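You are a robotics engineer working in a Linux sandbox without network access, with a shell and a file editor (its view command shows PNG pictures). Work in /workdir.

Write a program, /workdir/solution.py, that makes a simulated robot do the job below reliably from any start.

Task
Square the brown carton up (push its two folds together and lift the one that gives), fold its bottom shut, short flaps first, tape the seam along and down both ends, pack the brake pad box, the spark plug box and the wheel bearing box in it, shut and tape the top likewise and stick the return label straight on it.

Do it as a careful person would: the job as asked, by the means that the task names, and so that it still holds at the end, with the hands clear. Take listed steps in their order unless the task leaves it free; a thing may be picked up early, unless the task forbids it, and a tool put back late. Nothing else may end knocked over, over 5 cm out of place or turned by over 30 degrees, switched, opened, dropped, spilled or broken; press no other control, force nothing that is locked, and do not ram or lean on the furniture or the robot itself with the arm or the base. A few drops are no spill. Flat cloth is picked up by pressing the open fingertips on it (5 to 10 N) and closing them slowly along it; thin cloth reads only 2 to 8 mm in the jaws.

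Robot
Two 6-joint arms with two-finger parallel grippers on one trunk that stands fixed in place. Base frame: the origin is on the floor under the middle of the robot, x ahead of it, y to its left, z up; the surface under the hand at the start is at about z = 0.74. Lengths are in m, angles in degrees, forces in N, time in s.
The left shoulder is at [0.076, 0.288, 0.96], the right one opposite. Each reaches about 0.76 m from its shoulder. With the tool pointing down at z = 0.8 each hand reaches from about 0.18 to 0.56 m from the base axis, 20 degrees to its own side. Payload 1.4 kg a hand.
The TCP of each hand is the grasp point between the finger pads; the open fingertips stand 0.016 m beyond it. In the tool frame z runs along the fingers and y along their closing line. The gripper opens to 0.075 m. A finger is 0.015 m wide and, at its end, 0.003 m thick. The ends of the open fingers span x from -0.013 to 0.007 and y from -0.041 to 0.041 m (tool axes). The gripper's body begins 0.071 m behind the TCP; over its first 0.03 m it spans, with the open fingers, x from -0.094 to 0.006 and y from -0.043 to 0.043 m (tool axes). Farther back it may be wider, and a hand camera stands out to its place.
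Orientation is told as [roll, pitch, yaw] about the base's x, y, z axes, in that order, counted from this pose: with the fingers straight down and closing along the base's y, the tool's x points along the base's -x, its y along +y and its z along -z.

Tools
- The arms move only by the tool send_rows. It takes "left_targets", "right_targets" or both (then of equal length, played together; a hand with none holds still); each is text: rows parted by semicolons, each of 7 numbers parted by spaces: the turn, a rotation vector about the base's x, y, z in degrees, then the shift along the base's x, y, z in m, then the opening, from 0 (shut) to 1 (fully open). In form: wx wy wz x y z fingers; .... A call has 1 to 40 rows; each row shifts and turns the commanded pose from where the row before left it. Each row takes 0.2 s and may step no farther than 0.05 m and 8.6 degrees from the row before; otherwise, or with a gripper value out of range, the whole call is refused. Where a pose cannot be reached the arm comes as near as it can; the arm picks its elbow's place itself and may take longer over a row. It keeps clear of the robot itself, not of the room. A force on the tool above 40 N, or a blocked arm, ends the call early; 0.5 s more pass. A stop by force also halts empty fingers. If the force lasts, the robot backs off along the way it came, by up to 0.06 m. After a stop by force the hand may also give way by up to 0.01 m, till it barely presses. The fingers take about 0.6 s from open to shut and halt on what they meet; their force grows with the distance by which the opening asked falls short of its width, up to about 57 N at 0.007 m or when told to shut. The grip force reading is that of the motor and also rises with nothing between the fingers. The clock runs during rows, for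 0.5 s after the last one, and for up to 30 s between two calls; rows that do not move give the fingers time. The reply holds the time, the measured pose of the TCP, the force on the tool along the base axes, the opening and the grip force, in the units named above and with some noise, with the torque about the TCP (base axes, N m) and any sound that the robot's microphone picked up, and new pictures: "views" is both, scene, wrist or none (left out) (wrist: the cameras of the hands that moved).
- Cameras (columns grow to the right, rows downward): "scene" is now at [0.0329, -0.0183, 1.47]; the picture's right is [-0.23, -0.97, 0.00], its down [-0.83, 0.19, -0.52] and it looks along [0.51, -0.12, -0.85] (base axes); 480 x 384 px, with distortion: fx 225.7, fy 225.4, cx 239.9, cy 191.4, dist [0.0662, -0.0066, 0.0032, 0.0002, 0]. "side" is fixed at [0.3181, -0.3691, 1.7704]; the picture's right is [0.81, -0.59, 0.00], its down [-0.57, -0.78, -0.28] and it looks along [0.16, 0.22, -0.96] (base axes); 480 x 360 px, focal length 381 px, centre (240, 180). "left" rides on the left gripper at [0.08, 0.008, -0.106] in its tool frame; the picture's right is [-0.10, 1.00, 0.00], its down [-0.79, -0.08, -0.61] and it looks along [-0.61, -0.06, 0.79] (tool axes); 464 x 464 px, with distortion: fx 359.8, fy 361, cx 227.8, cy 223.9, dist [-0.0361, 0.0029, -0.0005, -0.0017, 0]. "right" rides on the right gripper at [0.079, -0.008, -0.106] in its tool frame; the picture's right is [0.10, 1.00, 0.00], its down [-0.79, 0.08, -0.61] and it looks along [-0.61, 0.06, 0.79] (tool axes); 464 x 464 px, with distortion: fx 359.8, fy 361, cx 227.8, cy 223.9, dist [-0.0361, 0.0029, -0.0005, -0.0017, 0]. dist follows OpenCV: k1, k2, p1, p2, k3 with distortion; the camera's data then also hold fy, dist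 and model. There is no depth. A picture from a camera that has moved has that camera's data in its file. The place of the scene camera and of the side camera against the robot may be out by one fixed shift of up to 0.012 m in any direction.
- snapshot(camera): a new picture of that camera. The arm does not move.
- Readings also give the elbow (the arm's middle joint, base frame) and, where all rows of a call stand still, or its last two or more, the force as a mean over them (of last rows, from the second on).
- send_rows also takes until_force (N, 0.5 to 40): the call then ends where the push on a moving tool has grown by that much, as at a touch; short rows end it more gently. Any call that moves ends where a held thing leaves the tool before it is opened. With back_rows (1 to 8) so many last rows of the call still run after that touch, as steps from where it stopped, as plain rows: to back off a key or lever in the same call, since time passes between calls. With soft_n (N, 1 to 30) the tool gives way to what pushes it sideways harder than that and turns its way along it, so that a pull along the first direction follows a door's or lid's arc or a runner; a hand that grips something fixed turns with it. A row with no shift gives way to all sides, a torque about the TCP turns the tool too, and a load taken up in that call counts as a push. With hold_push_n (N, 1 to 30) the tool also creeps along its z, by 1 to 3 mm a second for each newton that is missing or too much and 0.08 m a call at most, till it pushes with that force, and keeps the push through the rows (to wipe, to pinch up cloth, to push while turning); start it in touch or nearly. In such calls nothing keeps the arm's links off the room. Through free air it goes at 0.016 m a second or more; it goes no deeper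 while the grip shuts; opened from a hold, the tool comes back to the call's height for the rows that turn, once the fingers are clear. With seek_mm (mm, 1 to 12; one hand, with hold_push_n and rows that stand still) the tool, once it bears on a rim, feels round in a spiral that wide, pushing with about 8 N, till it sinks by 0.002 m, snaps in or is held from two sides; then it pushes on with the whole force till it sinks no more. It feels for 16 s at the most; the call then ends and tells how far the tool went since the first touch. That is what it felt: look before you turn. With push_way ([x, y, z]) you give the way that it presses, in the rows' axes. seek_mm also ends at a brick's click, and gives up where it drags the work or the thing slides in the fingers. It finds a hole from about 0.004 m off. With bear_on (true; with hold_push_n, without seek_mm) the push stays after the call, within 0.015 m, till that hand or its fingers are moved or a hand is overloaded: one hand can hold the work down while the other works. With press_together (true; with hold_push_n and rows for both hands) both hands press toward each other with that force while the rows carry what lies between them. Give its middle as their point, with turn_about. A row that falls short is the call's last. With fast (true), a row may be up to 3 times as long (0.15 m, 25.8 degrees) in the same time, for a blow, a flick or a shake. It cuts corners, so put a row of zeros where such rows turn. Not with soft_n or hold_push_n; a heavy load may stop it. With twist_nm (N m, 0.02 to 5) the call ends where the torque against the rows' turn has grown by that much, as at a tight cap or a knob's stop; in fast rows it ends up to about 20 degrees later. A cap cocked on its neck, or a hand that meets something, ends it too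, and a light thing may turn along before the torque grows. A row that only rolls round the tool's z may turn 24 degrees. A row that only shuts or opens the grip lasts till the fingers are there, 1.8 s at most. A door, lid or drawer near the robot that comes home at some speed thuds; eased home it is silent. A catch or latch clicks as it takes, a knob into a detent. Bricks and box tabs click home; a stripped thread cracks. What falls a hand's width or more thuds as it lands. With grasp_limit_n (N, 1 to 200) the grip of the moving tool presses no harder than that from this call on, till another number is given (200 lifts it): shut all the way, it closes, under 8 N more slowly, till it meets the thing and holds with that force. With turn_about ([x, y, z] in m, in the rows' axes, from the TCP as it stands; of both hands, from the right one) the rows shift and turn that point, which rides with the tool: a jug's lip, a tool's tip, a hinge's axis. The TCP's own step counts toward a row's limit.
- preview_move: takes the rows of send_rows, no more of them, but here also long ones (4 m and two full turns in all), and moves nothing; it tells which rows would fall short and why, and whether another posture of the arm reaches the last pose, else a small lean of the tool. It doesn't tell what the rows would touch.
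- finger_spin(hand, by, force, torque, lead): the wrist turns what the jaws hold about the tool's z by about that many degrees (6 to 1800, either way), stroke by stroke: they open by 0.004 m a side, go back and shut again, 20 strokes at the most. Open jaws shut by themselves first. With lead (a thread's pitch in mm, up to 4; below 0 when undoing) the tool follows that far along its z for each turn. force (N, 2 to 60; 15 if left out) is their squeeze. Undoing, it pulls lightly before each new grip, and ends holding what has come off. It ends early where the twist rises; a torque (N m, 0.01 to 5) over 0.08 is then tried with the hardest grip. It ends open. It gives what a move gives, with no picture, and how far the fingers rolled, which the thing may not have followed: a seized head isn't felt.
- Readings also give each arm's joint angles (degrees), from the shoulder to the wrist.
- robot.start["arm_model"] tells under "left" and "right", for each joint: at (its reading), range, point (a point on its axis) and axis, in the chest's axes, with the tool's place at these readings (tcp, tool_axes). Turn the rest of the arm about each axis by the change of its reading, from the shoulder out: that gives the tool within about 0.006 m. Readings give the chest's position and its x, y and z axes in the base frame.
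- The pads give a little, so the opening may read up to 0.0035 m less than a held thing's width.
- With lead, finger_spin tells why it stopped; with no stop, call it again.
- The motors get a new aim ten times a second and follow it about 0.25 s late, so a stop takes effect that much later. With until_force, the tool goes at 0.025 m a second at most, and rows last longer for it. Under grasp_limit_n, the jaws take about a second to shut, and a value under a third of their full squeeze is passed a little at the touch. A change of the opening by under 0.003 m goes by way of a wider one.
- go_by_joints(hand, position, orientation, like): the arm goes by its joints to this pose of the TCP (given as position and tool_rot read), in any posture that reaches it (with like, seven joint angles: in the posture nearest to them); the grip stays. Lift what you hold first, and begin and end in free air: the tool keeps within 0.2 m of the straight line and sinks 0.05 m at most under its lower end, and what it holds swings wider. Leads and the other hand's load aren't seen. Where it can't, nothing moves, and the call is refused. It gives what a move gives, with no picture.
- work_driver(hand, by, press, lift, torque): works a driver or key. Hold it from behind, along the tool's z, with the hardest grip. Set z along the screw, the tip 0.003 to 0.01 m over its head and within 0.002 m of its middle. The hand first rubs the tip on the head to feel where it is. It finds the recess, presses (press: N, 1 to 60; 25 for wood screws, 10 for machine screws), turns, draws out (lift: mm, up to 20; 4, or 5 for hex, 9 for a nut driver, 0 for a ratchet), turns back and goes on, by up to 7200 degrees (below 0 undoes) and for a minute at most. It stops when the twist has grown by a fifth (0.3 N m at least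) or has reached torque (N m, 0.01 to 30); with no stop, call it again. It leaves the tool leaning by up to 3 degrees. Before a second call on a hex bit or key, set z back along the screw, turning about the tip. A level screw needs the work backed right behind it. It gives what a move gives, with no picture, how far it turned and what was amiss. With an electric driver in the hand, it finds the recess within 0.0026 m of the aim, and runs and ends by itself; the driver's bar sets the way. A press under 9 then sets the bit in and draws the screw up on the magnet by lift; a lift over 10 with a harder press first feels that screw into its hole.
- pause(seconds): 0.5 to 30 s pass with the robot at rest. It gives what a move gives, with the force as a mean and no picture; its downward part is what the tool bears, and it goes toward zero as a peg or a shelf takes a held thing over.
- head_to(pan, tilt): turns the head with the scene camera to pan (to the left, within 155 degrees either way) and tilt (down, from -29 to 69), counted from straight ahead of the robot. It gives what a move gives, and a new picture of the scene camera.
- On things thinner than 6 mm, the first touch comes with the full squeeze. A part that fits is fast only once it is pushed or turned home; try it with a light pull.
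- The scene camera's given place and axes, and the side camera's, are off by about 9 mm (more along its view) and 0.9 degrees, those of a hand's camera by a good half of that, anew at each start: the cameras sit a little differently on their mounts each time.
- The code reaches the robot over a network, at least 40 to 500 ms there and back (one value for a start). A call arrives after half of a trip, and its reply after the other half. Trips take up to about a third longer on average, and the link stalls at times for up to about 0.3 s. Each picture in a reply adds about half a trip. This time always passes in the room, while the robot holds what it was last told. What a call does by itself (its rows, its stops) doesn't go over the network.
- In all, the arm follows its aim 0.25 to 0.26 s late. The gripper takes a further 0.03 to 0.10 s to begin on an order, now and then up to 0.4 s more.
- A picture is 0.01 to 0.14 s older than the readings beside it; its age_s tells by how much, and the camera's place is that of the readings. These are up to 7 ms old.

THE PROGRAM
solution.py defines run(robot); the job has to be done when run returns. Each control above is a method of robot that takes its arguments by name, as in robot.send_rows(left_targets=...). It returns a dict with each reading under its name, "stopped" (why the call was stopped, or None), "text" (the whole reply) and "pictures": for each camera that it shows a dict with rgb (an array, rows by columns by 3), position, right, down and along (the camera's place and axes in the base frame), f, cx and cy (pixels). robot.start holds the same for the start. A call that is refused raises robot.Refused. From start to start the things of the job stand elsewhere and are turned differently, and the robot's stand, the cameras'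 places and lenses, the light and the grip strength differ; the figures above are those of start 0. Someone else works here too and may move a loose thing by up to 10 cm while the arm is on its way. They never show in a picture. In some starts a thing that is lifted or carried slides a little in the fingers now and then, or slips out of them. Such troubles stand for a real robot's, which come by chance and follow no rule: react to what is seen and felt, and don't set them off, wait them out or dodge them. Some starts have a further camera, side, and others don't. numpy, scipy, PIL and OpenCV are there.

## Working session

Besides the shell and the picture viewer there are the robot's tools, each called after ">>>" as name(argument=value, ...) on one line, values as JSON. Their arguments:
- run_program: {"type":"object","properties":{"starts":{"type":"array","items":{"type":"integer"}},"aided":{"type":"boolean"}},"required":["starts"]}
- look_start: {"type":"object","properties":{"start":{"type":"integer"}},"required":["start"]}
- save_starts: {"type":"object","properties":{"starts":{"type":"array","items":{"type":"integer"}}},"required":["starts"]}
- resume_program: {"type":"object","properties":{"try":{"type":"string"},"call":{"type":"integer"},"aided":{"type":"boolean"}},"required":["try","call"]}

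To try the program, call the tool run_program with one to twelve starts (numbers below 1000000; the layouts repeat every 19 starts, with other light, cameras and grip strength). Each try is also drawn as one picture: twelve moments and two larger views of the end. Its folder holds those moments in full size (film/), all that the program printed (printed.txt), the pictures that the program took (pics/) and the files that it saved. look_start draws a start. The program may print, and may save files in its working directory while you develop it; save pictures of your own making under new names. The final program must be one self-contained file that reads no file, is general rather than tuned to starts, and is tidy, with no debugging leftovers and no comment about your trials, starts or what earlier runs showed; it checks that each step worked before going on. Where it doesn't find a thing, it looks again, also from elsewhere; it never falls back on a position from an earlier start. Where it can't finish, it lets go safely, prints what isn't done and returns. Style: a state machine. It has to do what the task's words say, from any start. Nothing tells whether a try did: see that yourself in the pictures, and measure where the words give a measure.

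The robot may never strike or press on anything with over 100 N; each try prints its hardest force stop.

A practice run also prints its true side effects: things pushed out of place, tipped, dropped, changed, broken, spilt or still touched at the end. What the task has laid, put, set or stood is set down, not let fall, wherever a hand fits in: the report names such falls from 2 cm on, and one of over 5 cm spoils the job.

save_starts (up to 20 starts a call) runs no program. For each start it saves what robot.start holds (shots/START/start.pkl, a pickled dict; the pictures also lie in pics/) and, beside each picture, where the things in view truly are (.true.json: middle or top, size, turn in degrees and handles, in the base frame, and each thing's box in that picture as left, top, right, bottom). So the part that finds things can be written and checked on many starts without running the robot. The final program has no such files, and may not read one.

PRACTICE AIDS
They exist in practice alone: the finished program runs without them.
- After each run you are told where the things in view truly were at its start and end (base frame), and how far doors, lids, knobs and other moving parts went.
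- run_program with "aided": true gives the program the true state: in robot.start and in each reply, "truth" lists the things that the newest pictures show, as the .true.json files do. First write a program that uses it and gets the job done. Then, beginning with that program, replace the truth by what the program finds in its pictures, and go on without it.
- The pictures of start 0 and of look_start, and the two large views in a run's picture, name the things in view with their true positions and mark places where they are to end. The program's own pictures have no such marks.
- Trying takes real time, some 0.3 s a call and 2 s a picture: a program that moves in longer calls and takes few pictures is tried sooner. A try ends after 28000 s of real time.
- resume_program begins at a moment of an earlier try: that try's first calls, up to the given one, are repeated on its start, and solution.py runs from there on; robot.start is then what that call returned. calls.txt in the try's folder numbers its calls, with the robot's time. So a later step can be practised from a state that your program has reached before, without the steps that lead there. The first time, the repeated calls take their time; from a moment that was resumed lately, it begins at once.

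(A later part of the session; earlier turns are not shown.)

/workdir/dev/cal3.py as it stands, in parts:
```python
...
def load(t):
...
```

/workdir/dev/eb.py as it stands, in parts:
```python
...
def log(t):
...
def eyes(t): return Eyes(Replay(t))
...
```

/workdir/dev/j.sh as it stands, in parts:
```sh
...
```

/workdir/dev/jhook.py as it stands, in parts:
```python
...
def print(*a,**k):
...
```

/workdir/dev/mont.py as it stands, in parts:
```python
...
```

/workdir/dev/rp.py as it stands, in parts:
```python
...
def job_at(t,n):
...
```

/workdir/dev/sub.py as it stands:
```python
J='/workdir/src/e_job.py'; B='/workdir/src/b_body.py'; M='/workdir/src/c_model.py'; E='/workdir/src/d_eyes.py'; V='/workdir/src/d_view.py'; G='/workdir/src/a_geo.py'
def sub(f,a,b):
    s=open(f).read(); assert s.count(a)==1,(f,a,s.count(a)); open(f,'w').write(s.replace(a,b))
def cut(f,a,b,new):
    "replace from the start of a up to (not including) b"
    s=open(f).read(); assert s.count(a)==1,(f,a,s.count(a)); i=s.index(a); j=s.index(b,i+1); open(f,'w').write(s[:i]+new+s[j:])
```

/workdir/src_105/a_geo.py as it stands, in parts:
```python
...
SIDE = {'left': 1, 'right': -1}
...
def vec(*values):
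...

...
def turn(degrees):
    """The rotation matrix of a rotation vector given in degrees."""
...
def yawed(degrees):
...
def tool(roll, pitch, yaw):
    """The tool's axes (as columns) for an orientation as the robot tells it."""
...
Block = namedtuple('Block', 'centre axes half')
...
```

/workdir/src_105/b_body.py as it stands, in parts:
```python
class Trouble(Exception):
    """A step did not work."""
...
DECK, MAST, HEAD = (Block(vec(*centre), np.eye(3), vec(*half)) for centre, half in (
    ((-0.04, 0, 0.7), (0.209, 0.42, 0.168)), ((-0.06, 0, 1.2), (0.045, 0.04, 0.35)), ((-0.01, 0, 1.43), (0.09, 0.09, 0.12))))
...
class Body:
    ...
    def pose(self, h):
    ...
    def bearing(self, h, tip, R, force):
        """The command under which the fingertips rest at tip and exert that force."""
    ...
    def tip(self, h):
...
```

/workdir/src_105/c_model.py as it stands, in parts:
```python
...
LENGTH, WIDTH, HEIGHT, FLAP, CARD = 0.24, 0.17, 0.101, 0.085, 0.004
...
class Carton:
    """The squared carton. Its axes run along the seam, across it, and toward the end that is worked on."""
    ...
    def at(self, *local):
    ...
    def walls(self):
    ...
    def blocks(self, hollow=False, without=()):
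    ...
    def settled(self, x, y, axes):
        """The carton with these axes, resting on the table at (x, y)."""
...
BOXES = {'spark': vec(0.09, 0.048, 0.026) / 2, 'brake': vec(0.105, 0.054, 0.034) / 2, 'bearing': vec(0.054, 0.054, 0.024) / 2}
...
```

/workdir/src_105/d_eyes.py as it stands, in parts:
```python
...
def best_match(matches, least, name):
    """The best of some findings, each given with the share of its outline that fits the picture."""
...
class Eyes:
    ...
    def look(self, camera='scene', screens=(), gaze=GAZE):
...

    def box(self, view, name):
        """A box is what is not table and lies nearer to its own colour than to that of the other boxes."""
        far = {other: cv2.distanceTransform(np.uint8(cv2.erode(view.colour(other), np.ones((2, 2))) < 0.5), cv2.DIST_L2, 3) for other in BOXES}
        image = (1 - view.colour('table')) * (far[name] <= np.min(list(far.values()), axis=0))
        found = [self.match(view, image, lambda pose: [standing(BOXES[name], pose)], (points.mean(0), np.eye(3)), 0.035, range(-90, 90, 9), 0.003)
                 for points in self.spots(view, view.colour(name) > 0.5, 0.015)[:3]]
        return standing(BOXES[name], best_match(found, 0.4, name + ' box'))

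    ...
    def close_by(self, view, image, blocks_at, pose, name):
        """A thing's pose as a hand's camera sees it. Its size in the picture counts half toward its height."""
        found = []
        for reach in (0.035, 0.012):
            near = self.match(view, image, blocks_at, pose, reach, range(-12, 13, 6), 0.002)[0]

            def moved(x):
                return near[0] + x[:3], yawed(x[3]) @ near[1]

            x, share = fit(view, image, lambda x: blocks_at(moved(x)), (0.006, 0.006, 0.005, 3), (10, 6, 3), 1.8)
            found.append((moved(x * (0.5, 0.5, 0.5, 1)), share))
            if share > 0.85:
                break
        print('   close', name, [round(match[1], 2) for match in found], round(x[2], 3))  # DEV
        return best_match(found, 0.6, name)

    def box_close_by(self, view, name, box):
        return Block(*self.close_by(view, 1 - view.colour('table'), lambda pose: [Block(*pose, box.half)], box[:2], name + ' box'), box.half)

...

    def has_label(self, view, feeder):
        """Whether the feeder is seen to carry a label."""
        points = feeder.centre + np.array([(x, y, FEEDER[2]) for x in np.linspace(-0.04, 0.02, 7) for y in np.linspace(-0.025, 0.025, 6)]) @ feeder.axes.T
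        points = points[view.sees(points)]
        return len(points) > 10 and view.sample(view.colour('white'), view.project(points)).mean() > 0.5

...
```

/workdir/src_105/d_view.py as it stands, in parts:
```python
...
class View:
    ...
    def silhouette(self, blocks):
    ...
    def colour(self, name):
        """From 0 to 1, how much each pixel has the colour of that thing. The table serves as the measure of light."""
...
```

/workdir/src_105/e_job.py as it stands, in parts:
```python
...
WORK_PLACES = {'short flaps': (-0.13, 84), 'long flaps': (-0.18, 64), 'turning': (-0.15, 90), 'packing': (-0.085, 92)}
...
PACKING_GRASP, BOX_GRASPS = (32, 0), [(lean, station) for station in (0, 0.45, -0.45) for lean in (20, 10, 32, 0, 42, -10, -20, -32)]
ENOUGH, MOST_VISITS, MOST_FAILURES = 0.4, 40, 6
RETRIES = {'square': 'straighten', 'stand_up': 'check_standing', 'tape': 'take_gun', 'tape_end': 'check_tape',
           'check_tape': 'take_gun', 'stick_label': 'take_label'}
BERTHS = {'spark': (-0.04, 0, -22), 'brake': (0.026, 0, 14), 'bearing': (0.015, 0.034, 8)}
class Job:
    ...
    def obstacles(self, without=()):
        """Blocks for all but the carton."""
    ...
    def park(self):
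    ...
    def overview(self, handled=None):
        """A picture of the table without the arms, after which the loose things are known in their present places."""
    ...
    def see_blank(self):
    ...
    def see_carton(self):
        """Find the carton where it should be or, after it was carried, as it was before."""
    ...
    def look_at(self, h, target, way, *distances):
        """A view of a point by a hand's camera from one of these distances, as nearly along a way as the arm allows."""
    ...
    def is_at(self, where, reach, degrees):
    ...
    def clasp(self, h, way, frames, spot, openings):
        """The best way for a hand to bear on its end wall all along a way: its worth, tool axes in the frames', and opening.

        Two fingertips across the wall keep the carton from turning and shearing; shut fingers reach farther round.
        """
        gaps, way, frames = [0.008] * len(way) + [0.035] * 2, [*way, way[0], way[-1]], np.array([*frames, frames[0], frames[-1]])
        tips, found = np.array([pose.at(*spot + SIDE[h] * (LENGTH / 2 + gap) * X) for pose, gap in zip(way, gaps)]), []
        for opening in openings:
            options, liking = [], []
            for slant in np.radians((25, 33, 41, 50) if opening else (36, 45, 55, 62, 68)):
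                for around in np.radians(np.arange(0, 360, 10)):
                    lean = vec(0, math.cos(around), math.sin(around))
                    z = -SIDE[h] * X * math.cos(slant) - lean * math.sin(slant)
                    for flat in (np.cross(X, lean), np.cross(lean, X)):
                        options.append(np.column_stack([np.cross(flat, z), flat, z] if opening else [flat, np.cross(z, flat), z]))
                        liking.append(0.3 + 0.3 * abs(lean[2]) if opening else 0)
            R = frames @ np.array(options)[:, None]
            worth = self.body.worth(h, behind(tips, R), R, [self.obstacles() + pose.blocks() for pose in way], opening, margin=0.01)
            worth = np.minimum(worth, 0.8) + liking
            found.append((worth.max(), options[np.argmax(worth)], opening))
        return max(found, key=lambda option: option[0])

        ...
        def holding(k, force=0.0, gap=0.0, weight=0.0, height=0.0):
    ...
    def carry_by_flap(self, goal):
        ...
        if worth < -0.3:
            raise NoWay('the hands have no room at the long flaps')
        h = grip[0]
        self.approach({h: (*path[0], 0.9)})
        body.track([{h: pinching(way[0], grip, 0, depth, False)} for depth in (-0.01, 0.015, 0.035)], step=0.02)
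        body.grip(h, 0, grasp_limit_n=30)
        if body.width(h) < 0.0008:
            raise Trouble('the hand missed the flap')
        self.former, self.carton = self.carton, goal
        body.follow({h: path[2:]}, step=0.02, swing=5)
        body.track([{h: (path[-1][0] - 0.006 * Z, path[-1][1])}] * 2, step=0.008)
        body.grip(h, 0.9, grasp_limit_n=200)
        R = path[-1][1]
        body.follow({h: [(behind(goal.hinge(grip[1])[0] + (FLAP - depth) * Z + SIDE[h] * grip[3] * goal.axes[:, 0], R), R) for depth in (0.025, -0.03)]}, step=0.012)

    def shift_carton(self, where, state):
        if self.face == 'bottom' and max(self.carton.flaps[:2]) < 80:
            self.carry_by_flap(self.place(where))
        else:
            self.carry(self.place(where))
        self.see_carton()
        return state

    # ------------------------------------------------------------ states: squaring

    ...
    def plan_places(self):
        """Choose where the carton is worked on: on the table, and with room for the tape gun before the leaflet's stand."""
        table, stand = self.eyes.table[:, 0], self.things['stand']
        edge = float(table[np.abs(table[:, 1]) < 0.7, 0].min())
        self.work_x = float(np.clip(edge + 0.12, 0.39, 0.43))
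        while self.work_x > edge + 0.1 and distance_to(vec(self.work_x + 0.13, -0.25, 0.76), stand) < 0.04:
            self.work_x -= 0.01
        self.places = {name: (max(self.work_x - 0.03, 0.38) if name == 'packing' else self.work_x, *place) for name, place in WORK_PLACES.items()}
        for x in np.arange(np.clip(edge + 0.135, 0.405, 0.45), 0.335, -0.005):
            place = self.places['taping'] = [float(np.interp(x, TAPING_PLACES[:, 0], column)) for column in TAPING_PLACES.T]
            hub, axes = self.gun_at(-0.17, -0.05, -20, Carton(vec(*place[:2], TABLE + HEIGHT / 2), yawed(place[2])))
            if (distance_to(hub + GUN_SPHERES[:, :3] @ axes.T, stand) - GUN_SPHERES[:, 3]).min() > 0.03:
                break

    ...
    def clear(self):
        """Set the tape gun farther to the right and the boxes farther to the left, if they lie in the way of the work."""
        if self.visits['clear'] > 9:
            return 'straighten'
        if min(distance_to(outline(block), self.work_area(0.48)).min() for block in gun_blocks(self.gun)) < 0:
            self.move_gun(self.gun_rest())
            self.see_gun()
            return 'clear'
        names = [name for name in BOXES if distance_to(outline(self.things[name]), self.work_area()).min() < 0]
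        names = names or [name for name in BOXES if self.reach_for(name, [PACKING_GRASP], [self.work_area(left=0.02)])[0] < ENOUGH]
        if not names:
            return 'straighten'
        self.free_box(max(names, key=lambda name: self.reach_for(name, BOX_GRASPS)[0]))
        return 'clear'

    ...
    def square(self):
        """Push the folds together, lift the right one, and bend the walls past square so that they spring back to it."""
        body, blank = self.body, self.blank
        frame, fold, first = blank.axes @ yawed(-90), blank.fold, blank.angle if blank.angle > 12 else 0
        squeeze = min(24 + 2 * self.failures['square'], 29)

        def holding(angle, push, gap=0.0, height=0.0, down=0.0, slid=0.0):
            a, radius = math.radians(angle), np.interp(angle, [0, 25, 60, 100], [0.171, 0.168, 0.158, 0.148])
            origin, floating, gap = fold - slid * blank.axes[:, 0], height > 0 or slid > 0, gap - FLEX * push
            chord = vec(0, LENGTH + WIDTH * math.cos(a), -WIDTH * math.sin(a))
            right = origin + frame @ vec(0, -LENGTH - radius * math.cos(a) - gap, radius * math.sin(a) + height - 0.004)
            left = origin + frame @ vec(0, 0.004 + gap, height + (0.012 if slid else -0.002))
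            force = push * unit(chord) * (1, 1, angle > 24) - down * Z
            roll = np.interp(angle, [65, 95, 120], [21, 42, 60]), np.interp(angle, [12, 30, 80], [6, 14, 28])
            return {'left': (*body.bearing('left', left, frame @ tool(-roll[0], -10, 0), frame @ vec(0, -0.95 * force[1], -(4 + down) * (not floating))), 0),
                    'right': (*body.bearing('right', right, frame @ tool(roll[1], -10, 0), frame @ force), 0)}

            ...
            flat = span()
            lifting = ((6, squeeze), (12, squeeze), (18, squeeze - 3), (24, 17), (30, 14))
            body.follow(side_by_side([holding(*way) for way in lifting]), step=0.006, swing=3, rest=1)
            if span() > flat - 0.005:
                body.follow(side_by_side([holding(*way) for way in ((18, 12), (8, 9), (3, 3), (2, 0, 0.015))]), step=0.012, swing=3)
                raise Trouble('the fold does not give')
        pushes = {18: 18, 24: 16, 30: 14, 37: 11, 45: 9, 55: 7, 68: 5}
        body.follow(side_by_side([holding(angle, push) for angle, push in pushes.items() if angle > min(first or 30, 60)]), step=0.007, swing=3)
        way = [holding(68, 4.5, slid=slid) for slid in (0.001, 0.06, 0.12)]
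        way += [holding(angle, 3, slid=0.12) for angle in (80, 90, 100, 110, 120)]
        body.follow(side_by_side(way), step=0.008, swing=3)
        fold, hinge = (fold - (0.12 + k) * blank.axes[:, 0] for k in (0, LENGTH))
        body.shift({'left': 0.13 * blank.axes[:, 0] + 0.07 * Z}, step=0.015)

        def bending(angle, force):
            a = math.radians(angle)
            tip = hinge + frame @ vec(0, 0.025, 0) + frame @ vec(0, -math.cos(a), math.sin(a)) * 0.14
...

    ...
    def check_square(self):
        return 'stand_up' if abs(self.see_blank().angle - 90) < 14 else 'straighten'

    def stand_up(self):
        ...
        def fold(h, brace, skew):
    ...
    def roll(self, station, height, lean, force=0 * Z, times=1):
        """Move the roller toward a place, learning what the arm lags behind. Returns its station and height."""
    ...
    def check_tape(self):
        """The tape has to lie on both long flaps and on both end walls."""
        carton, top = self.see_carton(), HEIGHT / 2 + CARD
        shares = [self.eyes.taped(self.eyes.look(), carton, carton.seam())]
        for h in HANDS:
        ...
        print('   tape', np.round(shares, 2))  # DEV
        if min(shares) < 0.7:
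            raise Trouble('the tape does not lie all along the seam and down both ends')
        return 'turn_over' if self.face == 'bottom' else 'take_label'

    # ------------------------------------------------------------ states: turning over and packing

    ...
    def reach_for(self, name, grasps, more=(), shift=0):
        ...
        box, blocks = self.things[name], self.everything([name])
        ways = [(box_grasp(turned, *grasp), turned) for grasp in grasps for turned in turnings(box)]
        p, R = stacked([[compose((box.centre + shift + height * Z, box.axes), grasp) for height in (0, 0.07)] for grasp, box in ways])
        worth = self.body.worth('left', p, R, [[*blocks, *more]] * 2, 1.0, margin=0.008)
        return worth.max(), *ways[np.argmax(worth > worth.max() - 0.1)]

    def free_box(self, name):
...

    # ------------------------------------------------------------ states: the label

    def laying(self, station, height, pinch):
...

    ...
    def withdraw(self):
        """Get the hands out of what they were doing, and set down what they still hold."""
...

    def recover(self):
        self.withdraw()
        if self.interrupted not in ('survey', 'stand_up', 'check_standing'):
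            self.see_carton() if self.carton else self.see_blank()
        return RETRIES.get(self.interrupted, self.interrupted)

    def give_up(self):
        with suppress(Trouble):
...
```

```bash
cd /workdir; python3 - <<'E'
exec(open('/workdir/dev/sub.py').read())
sub(J,"""ENOUGH, MOST_VISITS, MOST_FAILURES = 0.4, 40, 6
RETRIES = {'square': 'straighten', 'stand_up': 'check_standing', 'tape': 'take_gun', 'tape_end': 'check_tape',
           'check_tape': 'take_gun', 'stick_label': 'take_label'}""","""ENOUGH, MOST_VISITS, MOST_FAILURES, MOST_STRIPS = 0.4, 40, 8, 4
RETRIES = {'square': 'straighten', 'stand_up': 'check_standing', 'tape': 'take_gun', 'tape_end': 'check_tape', 'stick_label': 'take_label'}""")
sub(J,"""        self.places = {name: (max(self.work_x - 0.03, 0.38) if name == 'packing' else self.work_x, *place) for name, place in WORK_PLACES.items()}
""","""        ahead = {'turning': max(self.work_x, 0.415), 'packing': max(self.work_x - 0.03, 0.38)}
        self.places = {name: (ahead.get(name, self.work_x), *place) for name, place in WORK_PLACES.items()}
""")
sub(J,"""        squeeze = min(24 + 2 * self.failures['square'], 29)
""","""        squeeze, slide = min(24.5 + 1.5 * self.failures['square'], 28), float(np.clip(fold[1] + 0.215, 0.01, 0.12))
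""")
sub(J,"""            roll = np.interp(angle, [65, 95, 120], [21, 42, 60]), np.interp(angle, [12, 30, 80], [6, 14, 28])
            return {'left': (*body.bearing('left', left, frame @ tool(-roll[0], -10, 0), frame""","""            roll = max(np.interp(angle, [65, 95, 120], [21, 42, 60]), 21 + 200 * slid), np.interp(angle, [12, 30, 80], [6, 14, 28])
            return {'left': (*body.bearing('left', left, frame @ tool(-roll[0], -10 - 50 * slid, 0), frame""")
sub(J,"""for slid in (0.001, 0.06, 0.12)]
        way += [holding(angle, 3, slid=0.12) for""","""for slid in (0.001, slide / 2, slide)]
        way += [holding(angle, 3, slid=slide) for""")
sub(J,"(fold - (0.12 + k) * blank","(fold - (slide + k) * blank")
sub(J,"""        return 'stand_up' if abs(self.see_blank().angle - 90) < 14 else 'straighten'
""","""        \"\"\"The walls have to be square, and the carton within the left hand's reach; squaring it again mends both.\"\"\"
        blank = self.see_blank()
        return 'stand_up' if abs(blank.angle - 90) < 14 and blank.fold[1] > -0.17 else 'straighten'
""")
sub(J,"""        \"\"\"The tape has to lie on both long flaps and on both end walls.\"\"\"
        carton, top = self.see_carton(), HEIGHT / 2 + CARD
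""","""        \"\"\"The tape has to lie on both long flaps and both end walls. On its legs, the carton is first turned to show these.\"\"\"
        carton, top = self.see_carton(), HEIGHT / 2 + CARD
        if self.face == 'bottom' and not self.is_at('turning', 0.025, 8):
            return self.shift_carton('turning', 'check_tape')
""")
sub(J,"""        if min(shares) < 0.7:
            raise Trouble('the tape does not lie all along the seam and down both ends')
""","""        if min(shares) < 0.7:
            print('The tape on the %s is not seen all along the seam and down both ends.' % self.face)
            if self.visits['tape_end'] < MOST_STRIPS or shares[0] < 0.7:
                return 'take_gun'
""")
sub(J,"""        carton = self.carton
        if self.face == 'bottom':
            if not self.is_at('turning', 0.04, 10):
                return self.shift_carton('turning', 'turn_over')
            carton = self.carton = Carton(carton.centre, carton.axes @ turn(180 * X), legs=False)
            self.face = 'top'
        if carton.axes[2, 2] > 0.5:
            return 'pack'
        lying = carton.settled(*self.places['turning'][:2], yawed(90) @ turn(-90 * X))
        if carton.axes[2, 2] < -0.5 or carton.centre[0] < 0.335:
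""","""        carton = self.carton
        if carton.axes[2, 2] < -0.5:
            carton = self.carton = Carton(carton.centre, carton.axes @ turn(180 * X), [90] * 4)
            self.face = 'bottom'
        if self.face == 'bottom':
            if not self.is_at('turning', 0.025, 8):
                return self.shift_carton('turning', 'turn_over')
            carton = self.carton = Carton(carton.centre, carton.axes @ turn(180 * X), legs=False)
            self.face = 'top'
        if carton.axes[2, 2] > 0.5:
            self.visits.clear()
            self.failures.clear()
            return 'pack'
        lying = carton.settled(self.work_x, self.places['turning'][1], yawed(90) @ turn(-90 * X))
        if carton.axes[2, 2] < -0.5 or carton.centre[0] < 0.335:
""")
sub(J,"[self.obstacles() + pose.blocks() for pose in way], opening, margin=0.01)","[self.obstacles() + pose.blocks() + [deck] for pose in way], opening, margin=0.01)")
sub(J,"""        tips, found = np.array([pose.at(*spot + SIDE[h] * (LENGTH / 2 + gap) * X) for pose, gap in zip(way, gaps)]), []
""","""        tips = np.array([pose.at(*spot + SIDE[h] * (LENGTH / 2 + gap) * X) for pose, gap in zip(way, gaps)])
        deck, found = DECK._replace(half=DECK.half + 0.012), []
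""")
sub(J,"""for height in (0, 0.07)] for grasp, box in ways])
        worth = self.body.worth('left', p, R, [[*blocks, *more]] * 2, 1.0, margin=0.008)
""","""for height in (0, 0.07)] for grasp, box in ways])
        worth = np.minimum(self.body.worth('left', p, R, [[*blocks, *more]] * 2, 1.0, margin=0.008),
                           self.body.worth('left', p[:, :1] + 0.025 * Z, R[:, :1], [blocks], 1.0, margin=0.006, touching=False))
""")
sub(E,"""    def box(self, view, name):
        \"\"\"A box is what is not table and lies nearer to its own colour than to that of the other boxes.\"\"\"
        far = {other: cv2.distanceTransform(np.uint8(cv2.erode(view.colour(other), np.ones((2, 2))) < 0.5), cv2.DIST_L2, 3) for other in BOXES}
        image = (1 - view.colour('table')) * (far[name] <= np.min(list(far.values()), axis=0))
""","""    def box_image(self, view, name):
        \"\"\"A box is what is not table and lies nearer to its own colour than to that of the other boxes.\"\"\"
        far = {other: cv2.distanceTransform(np.uint8(cv2.erode(view.colour(other), np.ones((2, 2))) < 0.5), cv2.DIST_L2, 3) for other in BOXES}
        return (1 - view.colour('table')) * (far[name] <= np.min(list(far.values()), axis=0))

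    def box(self, view, name):
        image = self.box_image(view, name)
""")
E
cat > /tmp/t2.py <<'E'
exec(open('/workdir/dev/rp.py').read())
import io,contextlib,glob
for d in sorted(glob.glob('runs/10[25]_start*')):
    t=d[5:]; M=pickle.load(open(d+'/marks.pkl','rb')); L=log(t); out=[]
    for i,m in enumerate(M[:-1]):
        if m['state'] not in('pack','clear'): continue
        ns=[n for n in range(m['n']+1,M[i+1]['n']+1) if 'left' in L[n]['pics']][:1]
        if not ns: continue
        J,E=job_at(t,m['n']); E.body.reading=L[ns[0]]['r']; tip=E.body.tip('left')
        name=min((n for n in BOXES if n in J.things),key=lambda n:np.linalg.norm((J.things[n].centre-tip)[:2]),default=None)
        if not name: continue
        v=look(E,ns[0],'left'); box=J.things[name]; res=[]
        for im in (1-v.colour('table'),E.box_image(v,name)):
            f=io.StringIO()
            with contextlib.redirect_stdout(f):
                try: p=E.close_by(v,im,lambda pose:[Block(*pose,box.half)],box[:2],'b')
                except Unseen: p=(0*Z,)
            res.append((max(map(float,re.findall(r'\((0\.\d+|1\.0)\)',f.getvalue()) or [0])),p[0]))
        out.append('%s %.2f/%.2f d%.0f'%(name[:2],res[0][0],res[1][0],1000*np.linalg.norm(res[0][1]-res[1][1])))
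    print(t[9:],*out,sep=' | ')
E
python3 /tmp/t2.py
```

```text
40 | sp 1.00/1.00 d0 | br 1.00/1.00 d0 | sp 1.00/1.00 d0 | br 1.00/1.00 d0 | be 1.00/1.00 d0
42 | sp 1.00/1.00 d0
43 | br 0.77/0.77 d0 | sp 0.89/0.93 d0 | br 0.57/0.92 d864 | be 0.94/0.94 d0
46 | sp 0.92/0.92 d0 | sp 1.00/1.00 d0 | sp 1.00/1.00 d0 | sp 1.00/1.00 d0 | sp 1.00/1.00 d0 | sp 1.00/1.00 d0
47 | sp 1.00/1.00 d0 | br 1.00/1.00 d0 | be 1.00/1.00 d0
48 | sp 1.00/0.96 d0 | br 0.96/0.96 d0 | sp 1.00/1.00 d0 | br 0.22/0.00 d0 | br 0.88/0.88 d0 | be 1.00/1.00 d0
49 | sp 0.86/1.00 d0 | br 1.00/1.00 d0 | br 1.00/1.00 d0
51 | br 0.82/0.82 d0 | sp 0.60/0.60 d0
52 | sp 0.81/0.82 d0 | br 0.98/0.98 d0 | be 1.00/1.00 d0
53 | sp 0.91/0.98 d1 | be 1.00/1.00 d0 | br 1.00/1.00 d0
54 | sp 0.94/0.99 d0 | be 1.00/1.00 d0 | be 1.00/1.00 d0 | be 1.00/1.00 d0 | be 1.00/1.00 d0 | be 1.00/1.00 d0 | be 1.00/1.00 d0 | be 1.00/1.00 d0 | sp 1.00/1.00 d0 | br 1.00/1.00 d0 | be 1.00/1.00 d0 | be 1.00/1.00 d0 | be 1.00/1.00 d0 | be 1.00/1.00 d0
55
57 | br 0.92/0.92 d0 | be 1.00/1.00 d0
58 | br 1.00/1.00 d0 | sp 1.00/1.00 d0 | br 0.89/0.89 d0 | be 1.00/1.00 d0
59 | sp 0.98/1.00 d0 | br 1.00/1.00 d0 | sp 1.00/1.00 d0 | br 0.79/0.79 d0 | be 1.00/1.00 d0 | be 1.00/0.99 d0
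60 | br 1.00/1.00 d0 | sp 0.90/1.00 d2 | br 1.00/1.00 d0 | br 0.82/0.90 d2 | be 1.00/1.00 d0
61 | sp 1.00/1.00 d0 | br 1.00/1.00 d0 | sp 1.00/1.00 d0 | br 1.00/1.00 d0 | br 0.75/0.75 d0
62 | br 1.00/1.00 d0 | sp 0.60/0.70 d882 | sp 0.57/0.70 d882 | sp 0.57/0.70 d882 | sp 0.60/0.70 d882 | sp 0.63/0.70 d9 | br 0.89/0.89 d0 | be 0.96/0.96 d0
63 | sp 1.00/1.00 d0
64 | sp 1.00/1.00 d0 | br 1.00/1.00 d0 | sp 1.00/1.00 d0 | br 1.00/1.00 d0 | be 1.00/1.00 d0
68 | sp 0.76/1.00 d0 | br 1.00/1.00 d0 | sp 1.00/1.00 d0 | br 0.94/0.92 d0 | be 1.00/1.00 d0
69 | sp 0.98/1.00 d0 | sp 1.00/1.00 d0 | br 1.00/1.00 d0 | be 0.99/0.99 d0
72 | sp 0.88/1.00 d1 | be 1.00/1.00 d0 | br 1.00/1.00 d0 | sp 1.00/1.00 d0 | br 1.00/1.00 d0 | be 1.00/1.00 d0
75 | br 0.98/0.98 d0 | sp 1.00/1.00 d0
```

```bash
cd /workdir; python3 - <<'E'
exec(open('/workdir/dev/sub.py').read())
sub(E,"self.close_by(view, 1 - view.colour('table'), lambda pose: [Block(*pose, box.half)]","self.close_by(view, self.box_image(view, name), lambda pose: [Block(*pose, box.half)]")
sub(E,"        return best_match(found, 0.6, name)\n","        return best_match(found, 0.55, name)\n")
E
cat dev/dryall.sh; sed -n 296,371p src/d_eyes.py; (dev/dryall.sh > /tmp/dry.txt 2>&1 &)
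```

```text
#!/bin/bash
cd /workdir; export OMP_NUM_THREADS=1
python3 dev/dry3.py ${A:-0,2,4,6,8,10,12,14,16,18} "$@" > /tmp/d0.txt 2>&1 &
python3 dev/dry3.py ${B:-1,3,5,7,9,11,13,15,17} "$@" > /tmp/d1.txt 2>&1; wait; cat /tmp/d0.txt /tmp/d1.txt | grep -v '^The label'
            raise Unseen('the label is not seen on the carton')
        return Block(*pose, LABEL)

    def card(self, view):
        """The colour of card, but not where the other things are."""
        return view.colour('card') * (1 - view.colour('red'))

    def blank(self, view, guess):
        """The carton before it is square, near a guess or else at any angle of its walls."""
        image, middle, found = self.card(view), blank_block(guess).centre * (1, 1, 0), []
        for angle in (guess.angle, 0, 20, 45, 70, 90, 115, 140):
            blank = guess._replace(fold=guess.fold + middle - blank_block(guess._replace(angle=angle)).centre * (1, 1, 0), angle=angle)
            blank = moved_blank(blank, view.search(image, lambda x: blank_plates(moved_blank(blank, x)), 0.15, range(-30, 31, 6))[1])
            x, share = fit(view, image, lambda x: blank_plates(moved_blank(blank, x)), (0.01, 0.01, 8, 15), (6, 4, 2))
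            found.append((share, moved_blank(blank, x)))
            if share > 0.85:
                break
        share, blank = max(found, key=lambda match: match[0])
        if share < 0.6:
            raise Unseen('the carton is not seen')
        return blank._replace(angle=max(blank.angle, 0.0))

    def flap_angles(self, view, image, carton, shear):
        """The flaps' angles that best explain where there is card and how it is shaded."""
        shading, flaps = Shading(view, image, Carton(carton.centre, carton.axes, [-15] * 4, carton.legs).blocks()), list(carton.flaps)
        body = shading.cast(carton.plates(shear)[4:] + [standing(vec(LENGTH, WIDTH, CARD) / 2, (carton.centre, carton.axes))])

        def flap(i, angle):
            return Carton(carton.centre, carton.axes, [angle] * 4).plates(shear)[i]

        for i in (2, 3, 0, 1):
            if i < 2 and min(flaps[2:]) > 35:
                break
            rest = shading.cast([flap(k, flaps[k]) for k in range(4) if k != i], body)
            angles = np.arange(-12, 105 if i < 2 else 89 if carton.flaps[i] > 35 else 65, 4.0)
            costs = [shading.cost(shading.cast([flap(i, angle)], rest), carton.at(0, 0, HEIGHT / 2)[2]) for angle in angles]
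            flaps[i] = float(angles[np.argmin(costs + 0.008 * np.minimum(np.abs(angles - carton.flaps[i]) / 30, 1))])
        return flaps

    def carton(self, view, guess, reach=0.15):
        """The squared carton near a guess."""
        image, found = self.card(view), []
        loose = guess.axes[2, 2] > 0.5 and min(guess.flaps) < 90
        spread = np.r_[0.012, 0.012, 10, 12 if guess.legs and max(guess.flaps) < 60 else 2, [4] * 4 if loose else []]

        def varied(carton, x):
            return Carton(*nudged((carton.centre, carton.axes), x), np.add(carton.flaps, x[4:] if len(x) > 4 else 0), carton.legs)

        def refined(carton, shear, reaches):
            x, share = fit(view, image, lambda x: varied(carton, x).plates(shear + x[3]), spread, reaches)
            return varied(carton, x), shear + x[3], share

        near = varied(guess, view.search(image, lambda x: varied(guess, x).blocks(), reach, (-20, 0, 20))[1] * (1, 1, 0))
        for degrees in (0, 12, -12, 24, -24, 40, -40):
            found.append(refined(varied(near, view.search(image, lambda x: varied(near, x).blocks(), 0.03, [degrees])[1]), 0, (6, 4, 2)))
            if found[-1][2] > 0.85:
                break
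        carton, shear, share = max(found, key=lambda match: match[2])
        if loose:
            carton.flaps = self.flap_angles(view, image, carton, shear)
            carton, shear, share = refined(carton, shear, (3, 2))
        if share < 0.7:
            raise Unseen('the carton is not seen as it should be')
        return carton

    def likeliest_carton(self, view, guesses):
        """The carton as the best of some guesses leads to it. One that stands on its open end has to show its tape."""
        found = []
        for guess in guesses:
            with suppress(Unseen):
                found.append(self.carton(view, guess))
        if not found:
            raise Unseen('the carton is not seen as it should be')
        shading = Shading(view, self.card(view), [block for carton in found for block in carton.blocks()])
        costs = [shading.cost(shading.cast(carton.plates()), TABLE + HEIGHT + FLAP) + 0.02 * k for k, carton in enumerate(found)]
        for k, carton in enumerate(found):
```

```bash
cd /workdir; PY="MAXREC=3; JOB['job']['places']={}" dev/j.sh 105_start63 266 "pack"
```

```text
(no output)
```

>>> resume_program(try="105_start63", call=266, aided=true)

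```text
start 63: the program ran to its end; ended at 676 s after 45 calls; force stops 0; side effects: none; picture: runs/106_start63/film.png
truly, at the start (base frame, m): brown carton middle [0.46, -0.11, 0.742], turned -90.0 degrees; brake pad box middle [0.331, 0.242, 0.757], turned -91.0 degrees; brown carton inside top [0.415, -0.11, 0.828], turned -90.0 degrees; spark plug box middle [0.457, 0.072, 0.753], turned 173.0 degrees; wheel bearing box middle [0.469, 0.172, 0.752], turned 96.0 degrees; return label middle [0.585, 0.14, 0.815], turned -90.0 degrees; brown carton front bottom flap middle [0.366, -0.11, 0.742], turned to 0.0 degrees (shut 90.0, open 0.0); brown carton back bottom flap middle [0.366, -0.28, 0.752], turned to 0.0 degrees (shut 90.0, open 0.0); brown carton left bottom flap middle [0.37, -0.075, 0.749], turned to 0.0 degrees (shut 90.0, open 0.0); brown carton back wall middle [0.46, -0.28, 0.752], turned to 178.0 degrees (shut 90.0, open 0.0); brown carton left wall middle [0.46, -0.075, 0.749], turned to 2.0 degrees (shut 90.0, open 0.0); brown carton front top flap middle [0.554, -0.11, 0.742], turned to 0.0 degrees (shut 90.0, open 0.0); brown carton back top flap middle [0.554, -0.28, 0.752], turned to 0.0 degrees (shut 90.0, open 0.0); brown carton left top flap middle [0.55, -0.075, 0.749], turned to 0.0 degrees (shut 90.0, open 0.0); label feeder middle [0.611, 0.14, 0.777], turned -90.0 degrees; red tape gun middle [0.484, -0.531, 0.769], turned 10.0 degrees
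truly, at the end (base frame, m): brown carton middle [0.438, -0.09, 0.792], turned -85.0 degrees; brake pad box middle [0.331, 0.242, 0.757], turned -91.0 degrees; brown carton inside top [0.352, -0.098, 0.748], turned -85.0 degrees; spark plug box middle [0.482, 0.301, 0.753], turned 172.0 degrees; wheel bearing box middle [0.469, 0.172, 0.752], turned 96.0 degrees; return label middle [0.585, 0.14, 0.815], turned -90.0 degrees; red tape gun middle [0.373, -0.665, 0.769], turned 37.0 degrees; brown carton right top flap middle [0.363, -0.222, 0.882], turned to -0.0 degrees (shut 90.0, open 0.0); brown carton right wall middle [0.363, -0.222, 0.792], turned to 88.3 degrees (shut 90.0, open 0.0)
truly, parts that move: brown carton front bottom flap turns from 90 (shut) to 0 (open) degrees: 0 at the start, -1.5 to 90.6 on the way, 90.2 at the end; brown carton back bottom flap turns from 90 (shut) to 0 (open) degrees: 0 at the start, -13.6 to 90.4 on the way, 90.2 at the end; brown carton left bottom flap turns from 90 (shut) to 0 (open) degrees: 0 at the start, 0 to 172 on the way, 90 at the end; brown carton back wall turns from 90 (shut) to 0 (open) degrees: 178 at the start, 45 to 178 on the way, 91.7 at the end; brown carton left wall turns from 90 (shut) to 0 (open) degrees: 2 at the start, 2 to 135 on the way, 88.3 at the end; brown carton front top flap turns from 90 (shut) to 0 (open) degrees: 0 at the start, -12.5 to 8.8 on the way, -0.1 at the end; brown carton back top flap turns from 90 (shut) to 0 (open) degrees: 0 at the start, 0 to 2.3 on the way, 1.2 at the end; brown carton left top flap turns from 90 (shut) to 0 (open) degrees: 0 at the start, 0 to 0 on the way, 0 at the end
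```

```bash
cd /workdir; cut -c1-200 runs/106_start63/dev.txt; ls runs/106_start63/c*right.png; python3 dev/mont.py 3 0.8 runs/106_start63/c*_right.png runs/106_start63/c*_left.png; PY="MAXREC=3; JOB['job']['places']={}" dev/j.sh 105_start57 124 "fold_short"; cat /tmp/dry.txt | cut -c1-200
```

```text
## 266 check_tape
   K 268 [ 414 -182] 131 [90 90 90 90] | true [ 352 -236] -49 fbf 90
   clasp [np.float64(0.8)] [(array([-0.91, -0.  , -0.42]), 0.65), (array([ 0.47, -0.57, -0.68]), 0)]
   K 280 [ 416 -153] 91 [90 90 90 90] | true [ 334 -152] -88 rbf 94 fbf 90
   K 281 [ 416 -153] 91 [90 90 90 90] | true [ 334 -152] -88 rbf 94 fbf 90
   tape [1. 1. 1.]
## 286 turn_over
   clasp [np.float64(0.48), np.float64(0.65)] [(array([-0.81,  0.55,  0.2 ]), 0), (array([0.57, 0.77, 0.28]), 0)]
   K 298 [ 379 -150] 92 [0 0 0 0] | true [ 384 -149] -87 rw 88
   pinch ('left', 3, 30, 0.02, 28) 0.72
   K 311 [ 349 -101] 96 [0 2 1 1] | true [438 -90] -85 rw 88
## 311 pack
runs/106_start63/c286_right.png
(742, 371)
0 | wx 0.39 | done | 28s | rows | 3690 | {} | stand_up {'left limit': -0.5} | check_standing {'left limit': -0.0} | fold_short {'left limit': -0.6}
2 | wx 0.39 | done | 32s | rows | 3699 | {} | stand_up {'left limit': -0.5} | check_standing {'left limit': 0.6}
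4 | wx 0.39 | done | 37s | rows | 3948 | {} | square {'left feeder@square': -0.007, 'right gun@square': -0.006} | stand_up {'left limit': -0.5} | check_standing {'left limit': 0.2}
6 | wx 0.39 | done | 30s | rows | 3652 | {} | stand_up {'left limit': -0.5} | check_standing {'left limit': 0.9}
8 | wx 0.39 | done | 29s | rows | 3614 | {} | stand_up {'left limit': -0.5} | check_standing {'left limit': 0.5}
10 | wx 0.39 | done | 33s | rows | 3828 | {} | stand_up {'left limit': -0.5} | check_standing {'left limit': 0.2}
12 | wx 0.39 | done | 36s | rows | 3584 | {} | square {'right gun@square': -0.0} | stand_up {'left limit': -0.5} | check_standing {'left limit': 0.2}
14 | wx 0.39 | done | 28s | rows | 3622 | {} | stand_up {'left limit': -0.5} | check_standing {'left limit': 0.2}
16 | wx 0.39 | done | 35s | rows | 3905 | {} | stand_up {'left limit': -0.5} | check_standing {'left limit': 0.5}
18 | wx 0.43 | done | 32s | rows | 3783 | {} | stand_up {'left limit': -0.5} | check_standing {'left limit': 1.1}
1 | wx 0.39 | done | 31s | rows | 3592 | {} | stand_up {'left limit': -0.5} | check_standing {'left limit': 1.3}
3 | wx 0.39 | done | 29s | rows | 3693 | {} | stand_up {'left limit': -0.5} | check_standing {'left limit': 0.8}
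5 | wx 0.39 | done | 36s | rows | 3823 | {} | stand_up {'left limit': -0.5} | check_standing {'left limit': 1.3}
7 | wx 0.39 | done | 28s | rows | 4002 | {} | stand_up {'left limit': -0.5} | check_standing {'left limit': 0.9}
9 | wx 0.39 | done | 32s | rows | 3630 | {} | stand_up {'left limit': -0.5} | check_standing {'left limit': 0.2}
11 | wx 0.39 | done | 36s | rows | 3696 | {} | clear {'left deck@pick_box': -0.031, 'left deck@lower_box': -0.022} | stand_up {'left limit': -0.5} | check_standing {'left limit': 0.2}
13 | wx 0.43 | done | 34s | rows | 3892 | {} | stand_up {'left limit': -0.5} | check_standing {'left limit': 0.5}
15 | wx 0.39 | done | 36s | rows | 3851 | {} | stand_up {'left limit': -0.5} | check_standing {'left limit': 1.3}
17 | wx 0.43 | done | 28s | rows | 3800 | {} | stand_up {'left limit': -0.5} | check_standing {'left limit': 0.1}
```

View /workdir/v/a.png

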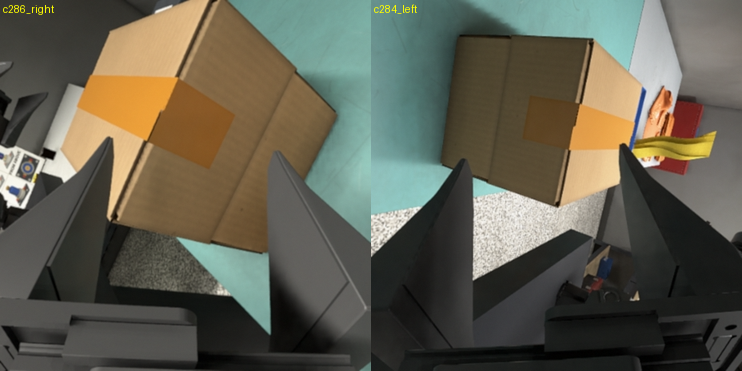

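>>> resume_program(try="105_start57", call=124, aided=true)

```text
start 57: the program ran to its end; ended at 321 s after 29 calls; force stops 0; side effects: none; picture: runs/107_start57/film.png
truly, at the start (base frame, m): brake pad box middle [0.385, -0.037, 0.757], turned -60.0 degrees; brown carton inside top [0.453, -0.263, 0.828], turned -108.0 degrees; spark plug box middle [0.503, 0.131, 0.753], turned -38.0 degrees; wheel bearing box middle [0.38, 0.076, 0.752], turned 166.0 degrees; return label middle [0.585, -0.01, 0.815], turned -90.0 degrees; brown carton front bottom flap middle [0.406, -0.247, 0.742], turned to 0.0 degrees (shut 90.0, open 0.0); brown carton left bottom flap middle [0.421, -0.215, 0.749], turned to 0.0 degrees (shut 90.0, open 0.0); brown carton back bottom flap middle [0.353, -0.409, 0.752], turned to 0.0 degrees (shut 90.0, open 0.0); brown carton left wall middle [0.506, -0.244, 0.749], turned to 2.0 degrees (shut 90.0, open 0.0); brown carton back wall middle [0.442, -0.438, 0.752], turned to 178.0 degrees (shut 90.0, open 0.0); brown carton left top flap middle [0.592, -0.272, 0.749], turned to 0.0 degrees (shut 90.0, open 0.0); brown carton front top flap middle [0.584, -0.306, 0.742], turned to 0.0 degrees (shut 90.0, open 0.0); brown carton back top flap middle [0.531, -0.468, 0.752], turned to 0.0 degrees (shut 90.0, open 0.0); label feeder middle [0.611, -0.01, 0.777], turned -90.0 degrees
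truly, at the end (base frame, m): brown carton middle [0.32, -0.189, 0.876], turned -91.0 degrees; brake pad box middle [0.344, 0.206, 0.757], turned 30.0 degrees; brown carton inside top [0.406, -0.19, 0.921], turned -91.0 degrees; spark plug box middle [0.503, 0.131, 0.753], turned -38.0 degrees; wheel bearing box middle [0.606, 0.216, 0.752], turned -165.0 degrees; return label middle [0.585, -0.01, 0.815], turned -90.0 degrees; brown carton right bottom flap middle [0.404, -0.322, 0.966], turned to 0.0 degrees (shut 90.0, open 0.0); brown carton right wall middle [0.404, -0.322, 0.876], turned to 83.4 degrees (shut 90.0, open 0.0); brown carton front bottom flap middle [0.32, -0.189, 0.97], turned to 0.3 degrees (shut 90.0, open 0.0); brown carton right top flap middle [0.404, -0.322, 0.787], turned to -0.0 degrees (shut 90.0, open 0.0); red tape gun middle [0.484, -0.681, 0.769], turned 10.0 degrees; brown carton front top flap middle [0.321, -0.189, 0.783], turned to 1.9 degrees (shut 90.0, open 0.0)
truly, parts that move: brown carton front bottom flap turns from 90 (shut) to 0 (open) degrees: 0 at the start, 0 to 0.3 on the way, 0.3 at the end; brown carton left bottom flap turns from 90 (shut) to 0 (open) degrees: 0 at the start, 0 to 0.3 on the way, 0.2 at the end; brown carton back bottom flap turns from 90 (shut) to 0 (open) degrees: 0 at the start, -12.5 to 1.5 on the way, 1.5 at the end; brown carton left wall turns from 90 (shut) to 0 (open) degrees: 2 at the start, 2 to 135 on the way, 83.4 at the end; brown carton back wall turns from 90 (shut) to 0 (open) degrees: 178 at the start, 45 to 178 on the way, 96.6 at the end; brown carton left top flap turns from 90 (shut) to 0 (open) degrees: 0 at the start, 0 to 3.6 on the way, 0.9 at the end; brown carton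 front top flap turns from 90 (shut) to 0 (open) degrees: 0 at the start, 0 to 8.7 on the way, 1.9 at the end; brown carton back top flap turns from 90 (shut) to 0 (open) degrees: 0 at the start, -1.1 to 0 on the way, -1.1 at the end
```

```bash
cd /workdir; cut -c1-160 runs/107_start57/dev.txt; python3 - <<'E'
exec(open('/workdir/dev/sub.py').read())
sub(J,"""        if not names:
            return 'fold_short'
        if not self.is_at('packing'""","""        if not names:
            return 'check_packing'
        if not self.is_at('packing'""")
sub(J,"""    # ------------------------------------------------------------ states: the label
""","""    def contents(self):
        \"\"\"The names of the boxes that the left hand's camera shows in the open carton.\"\"\"
        view = self.look_at('left', self.carton.at(-0.02, 0, -0.03), -Z, 0.33, 0.38)
        return [name for name in BOXES if self.eyes.holds(view, self.carton, name)]

    def check_packing(self):
        contents = self.contents()
        for name in [name for name in BOXES if name not in contents]:
            try:
                self.things[name] = self.eyes.box(self.overview(), name)
                return 'pack'
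            except Unseen:
                print('The %s box is seen neither in the carton nor on the table.' % name)
        self.park()
        return 'fold_short'

    # ------------------------------------------------------------ states: the label
""")
sub(J,"""    def recover(self):
        self.withdraw()
""","""    def recover(self):
        \"\"\"Withdraw and look again. A box that slipped out of the hand may have fallen into the carton.\"\"\"
        carried = self.face == 'top' and self.held
        self.withdraw()
        if carried and carried[0] in self.contents():
            del self.things[carried[0]]
""")
sub(E,"""    def has_label(self, view, feeder):""","""    def holds(self, view, carton, name):
        \"\"\"Whether the colour of a box shows inside the open carton, over two square centimetres or more.\"\"\"
        floor = Block(carton.at(0, 0, 0.02 - HEIGHT / 2), carton.axes, vec(LENGTH, WIDTH, 0.04) / 2)
        patch = cv2.erode(view.colour(name) * (1 - view.colour('table')), np.ones((3, 3))) * view.silhouette([floor]) > 0.5
        print('   holds', name, round(1e4 * patch.sum() * (np.linalg.norm(floor.centre - view.pose[0]) / view.focal[0]) ** 2, 1))  # DEV
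        return patch.sum() * (np.linalg.norm(floor.centre - view.pose[0]) / view.focal[0]) ** 2 > 2e-4

    def has_label(self, view, feeder):""")
E
cat dev/dry3.py | head -70; grep -n "## .* fold_short" runs/105_start58/dev.txt
```

```text
## 124 square
## 137 check_square
## 140 stand_up
   pinch ('left', 3, 50, 0.02, 18) 0.82
## 151 check_standing
   K 153 [ 397 -211] 88 [ 0  1 -1  3] | true [ 320 -189] -91 rw 83
## 153 fold_short
# dry3.py LAYOUT [stop states]: the whole job with perfect arms and eyes that see what is believed
import sys,time,pickle,traceback
exec(open('/workdir/dev/eb.py').read()); exec(''.join(l for l in open('/workdir/src/e_job.py') if '# DEV' not in l or 'V' in sys.argv))
_j=open('/workdir/dev/jhook.py').read(); exec(_j[_j.index('def thaw'):_j.index('def run(')])
Arm.STIFFNESS=Arm.STIFFNESS*1e6; np.set_printoptions(precision=3,suppress=True,linewidth=170)
def R2rpy(R): return Rotation.from_matrix(R@DOWN).as_euler('xyz',degrees=True)
class Fake:
    class Refused(Exception): pass
    def __init__(s):
        s.start=dict(start(0)); s.r=dict(s.start); s.k={h:Arm(s.start['arm_model'][h],vec(0,0,.96)) for h in HANDS}; s.c={h:(np.array(s.r[h+'_position']),tool(*s.r[h+'_tool_rot'])) for h in HANDS}; s.notes={}; s.rows=0
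    def out(s):
        for h in HANDS: s.r[h+'_position']=list(s.c[h][0]); s.r[h+'_tool_rot']=list(R2rpy(s.c[h][1]))
        s.r.update(pictures={},stopped=None,text='heard: rip snap'); return dict(s.r)
    def note(s,k,v): s.notes[k]=min(v,s.notes.get(k,9))
    def send_rows(s,**k):
        for h in HANDS:
            if h+'_targets' not in k: continue
            P=[]
            for row in k[h+'_targets'].split(';'):
                x=np.array(row.split(),float); s.c[h]=(s.c[h][0]+x[3:6],turn(x[:3])@s.c[h][1]); P.append(s.c[h]); s.rows+=1
            p,R=(np.array([a[i] for a in P]) for i in (0,1)); m=s.k[h].room(p,R).min()
            if m<2: s.note(h+' limit',round(float(m),1))
            cs,rs=s.k[h].spheres(s.k[h].angles(p,R)[0],J.body.cover(h,x[6])); at=sys._getframe(); names=[]
            while at: names.append(at.f_code.co_name); at=at.f_back
            T={**{n:[b] for n,b in J.things.items() if not({'pick_box','loosen'}&set(names) and n in BOXES and np.linalg.norm(b.centre-p[-1])<.1) and not('take_label' in names and n=='feeder')},'gun':gun_blocks(J.gun) if J.gun and not {'pick_gun','put_gun','loosen'}&set(names) else [],'deck':[DECK,MAST,HEAD],'carton':J.carton.blocks() if J.carton and {'take_label','pick_box','pick_gun','put_gun','look_at'}&set(names) else []}
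            for n,bl in T.items():
                for b in bl:
                    g=(distance_to(cs,b)-rs)[:,:-2].min()
                    if g<0.002: s.note(h+' '+n+'@'+[x for x in names[1:] if x not in('call','grip','travel','shift','follow','track','bring','approach','<listcomp>')][0],round(float(g),3))
        return s.out()
    def go_by_joints(s,**k): return s.out()
class V:
    screens=[]
class FE(Eyes):
    def look(s,*a,**k): v=V(); v.screens=[]; return v
    def has_left(s,*a): return False
    has_label=has_left
    def blank(s,v,guess): return guess
    def likeliest_carton(s,v,guesses): return guesses[0]
    def gun(s,v): return J.gun
    def box_close_by(s,v,n,b): return b
    def box(s,v,name): return J.things[name]
    def gun_close_by(s,v,g): return g
    def label_close_by(s,v,f): return label_on(f)
    def match(s,*a): raise Unseen('dry')
    def gun_in_hand(s,v,g): return g
    def taped(s,*a): return 1.0
    def label_on_carton(s,v,c,l): return Block(c.centre,c.axes,LABEL)
def width(s,h):
    f=sys._getframe(1); n=f.f_code.co_name
    return {'pick_gun':0.022,'carry_by_flap':0.004,'take_label':0.0003}.get(n) or (2*f.f_locals['box'].half[1] if n=='pick_box' else 0.022 if n=='withdraw' else s.opening[h]*0.075)
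Body.width=width; Body.force=lambda s,h:np.zeros(3)
_drag=Job.drag
def drag(s,ways,axes,watched=None):
    _drag(s,ways,axes,watched)
    if watched and list(ways)==['right']: s.gun=(s.gun[0]+ways['right'][-1]-ways['right'][0],s.gun[1]); s.visits['loosen']+=10
    for n,b in s.things.items():
        if watched and np.allclose(b.centre,watched[0].centre): s.things[n]=b._replace(centre=b.centre+ways['left'][-1]-ways['left'][0]); s.visits['loosen']+=1
Job.drag=drag
def setup(L):
    global J,F
    m=pickle.load(open('/workdir/dev/lay3.pkl','rb'))[L]; F=Fake(); b=Body(F); J=Job(b,FE(b)); J.__dict__.update(thaw(m['job'])); J.eyes.table=np.float32(m['table']); J.plan_places(); J.park(); F.notes={}
    return J
def go(L,state='clear',stop=()):
    out=[]; t0=time.time()
    while state not in stop and state!='done':
        J.visits[state]+=1
        if J.visits[state]>12: out.append('LOOP '+state); break
        try: new=getattr(J,state)()
        except Trouble as e: out.append('TROUBLE %s %s %s'%(state,e,[f.name for f in traceback.extract_tb(e.__traceback__)[1:4]])); break
19:## 110 fold_short
61:## 390 fold_short
```

```bash
cd /workdir; sed -i 's/^    def taped(s,\*a): return 1.0/    def taped(s,*a): return 1.0\n    def holds(s,*a): return True/' dev/dry3.py; OMP_NUM_THREADS=1 python3 dev/dry3.py 4 | cut -c1-200 & OMP_NUM_THREADS=1 python3 dev/dry3.py 11 | cut -c1-200; wait; cp -r src src_108; PY="MAXREC=8" dev/j.sh - 0 done
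```

```text
The label lies 0 degrees off the seam.
11 | wx 0.39 | done | 41s | rows | 3757 | {} | clear {'left deck@pick_box': -0.031, 'left deck@lower_box': -0.022} | stand_up {'left limit': -0.5} | check_standing {'left limit': 0.2}
The label lies 0 degrees off the seam.
4 | wx 0.39 | done | 53s | rows | 4008 | {} | square {'left feeder@square': -0.007, 'right gun@square': -0.006} | stand_up {'left limit': -0.5} | check_standing {'left limit': 0.2}
```

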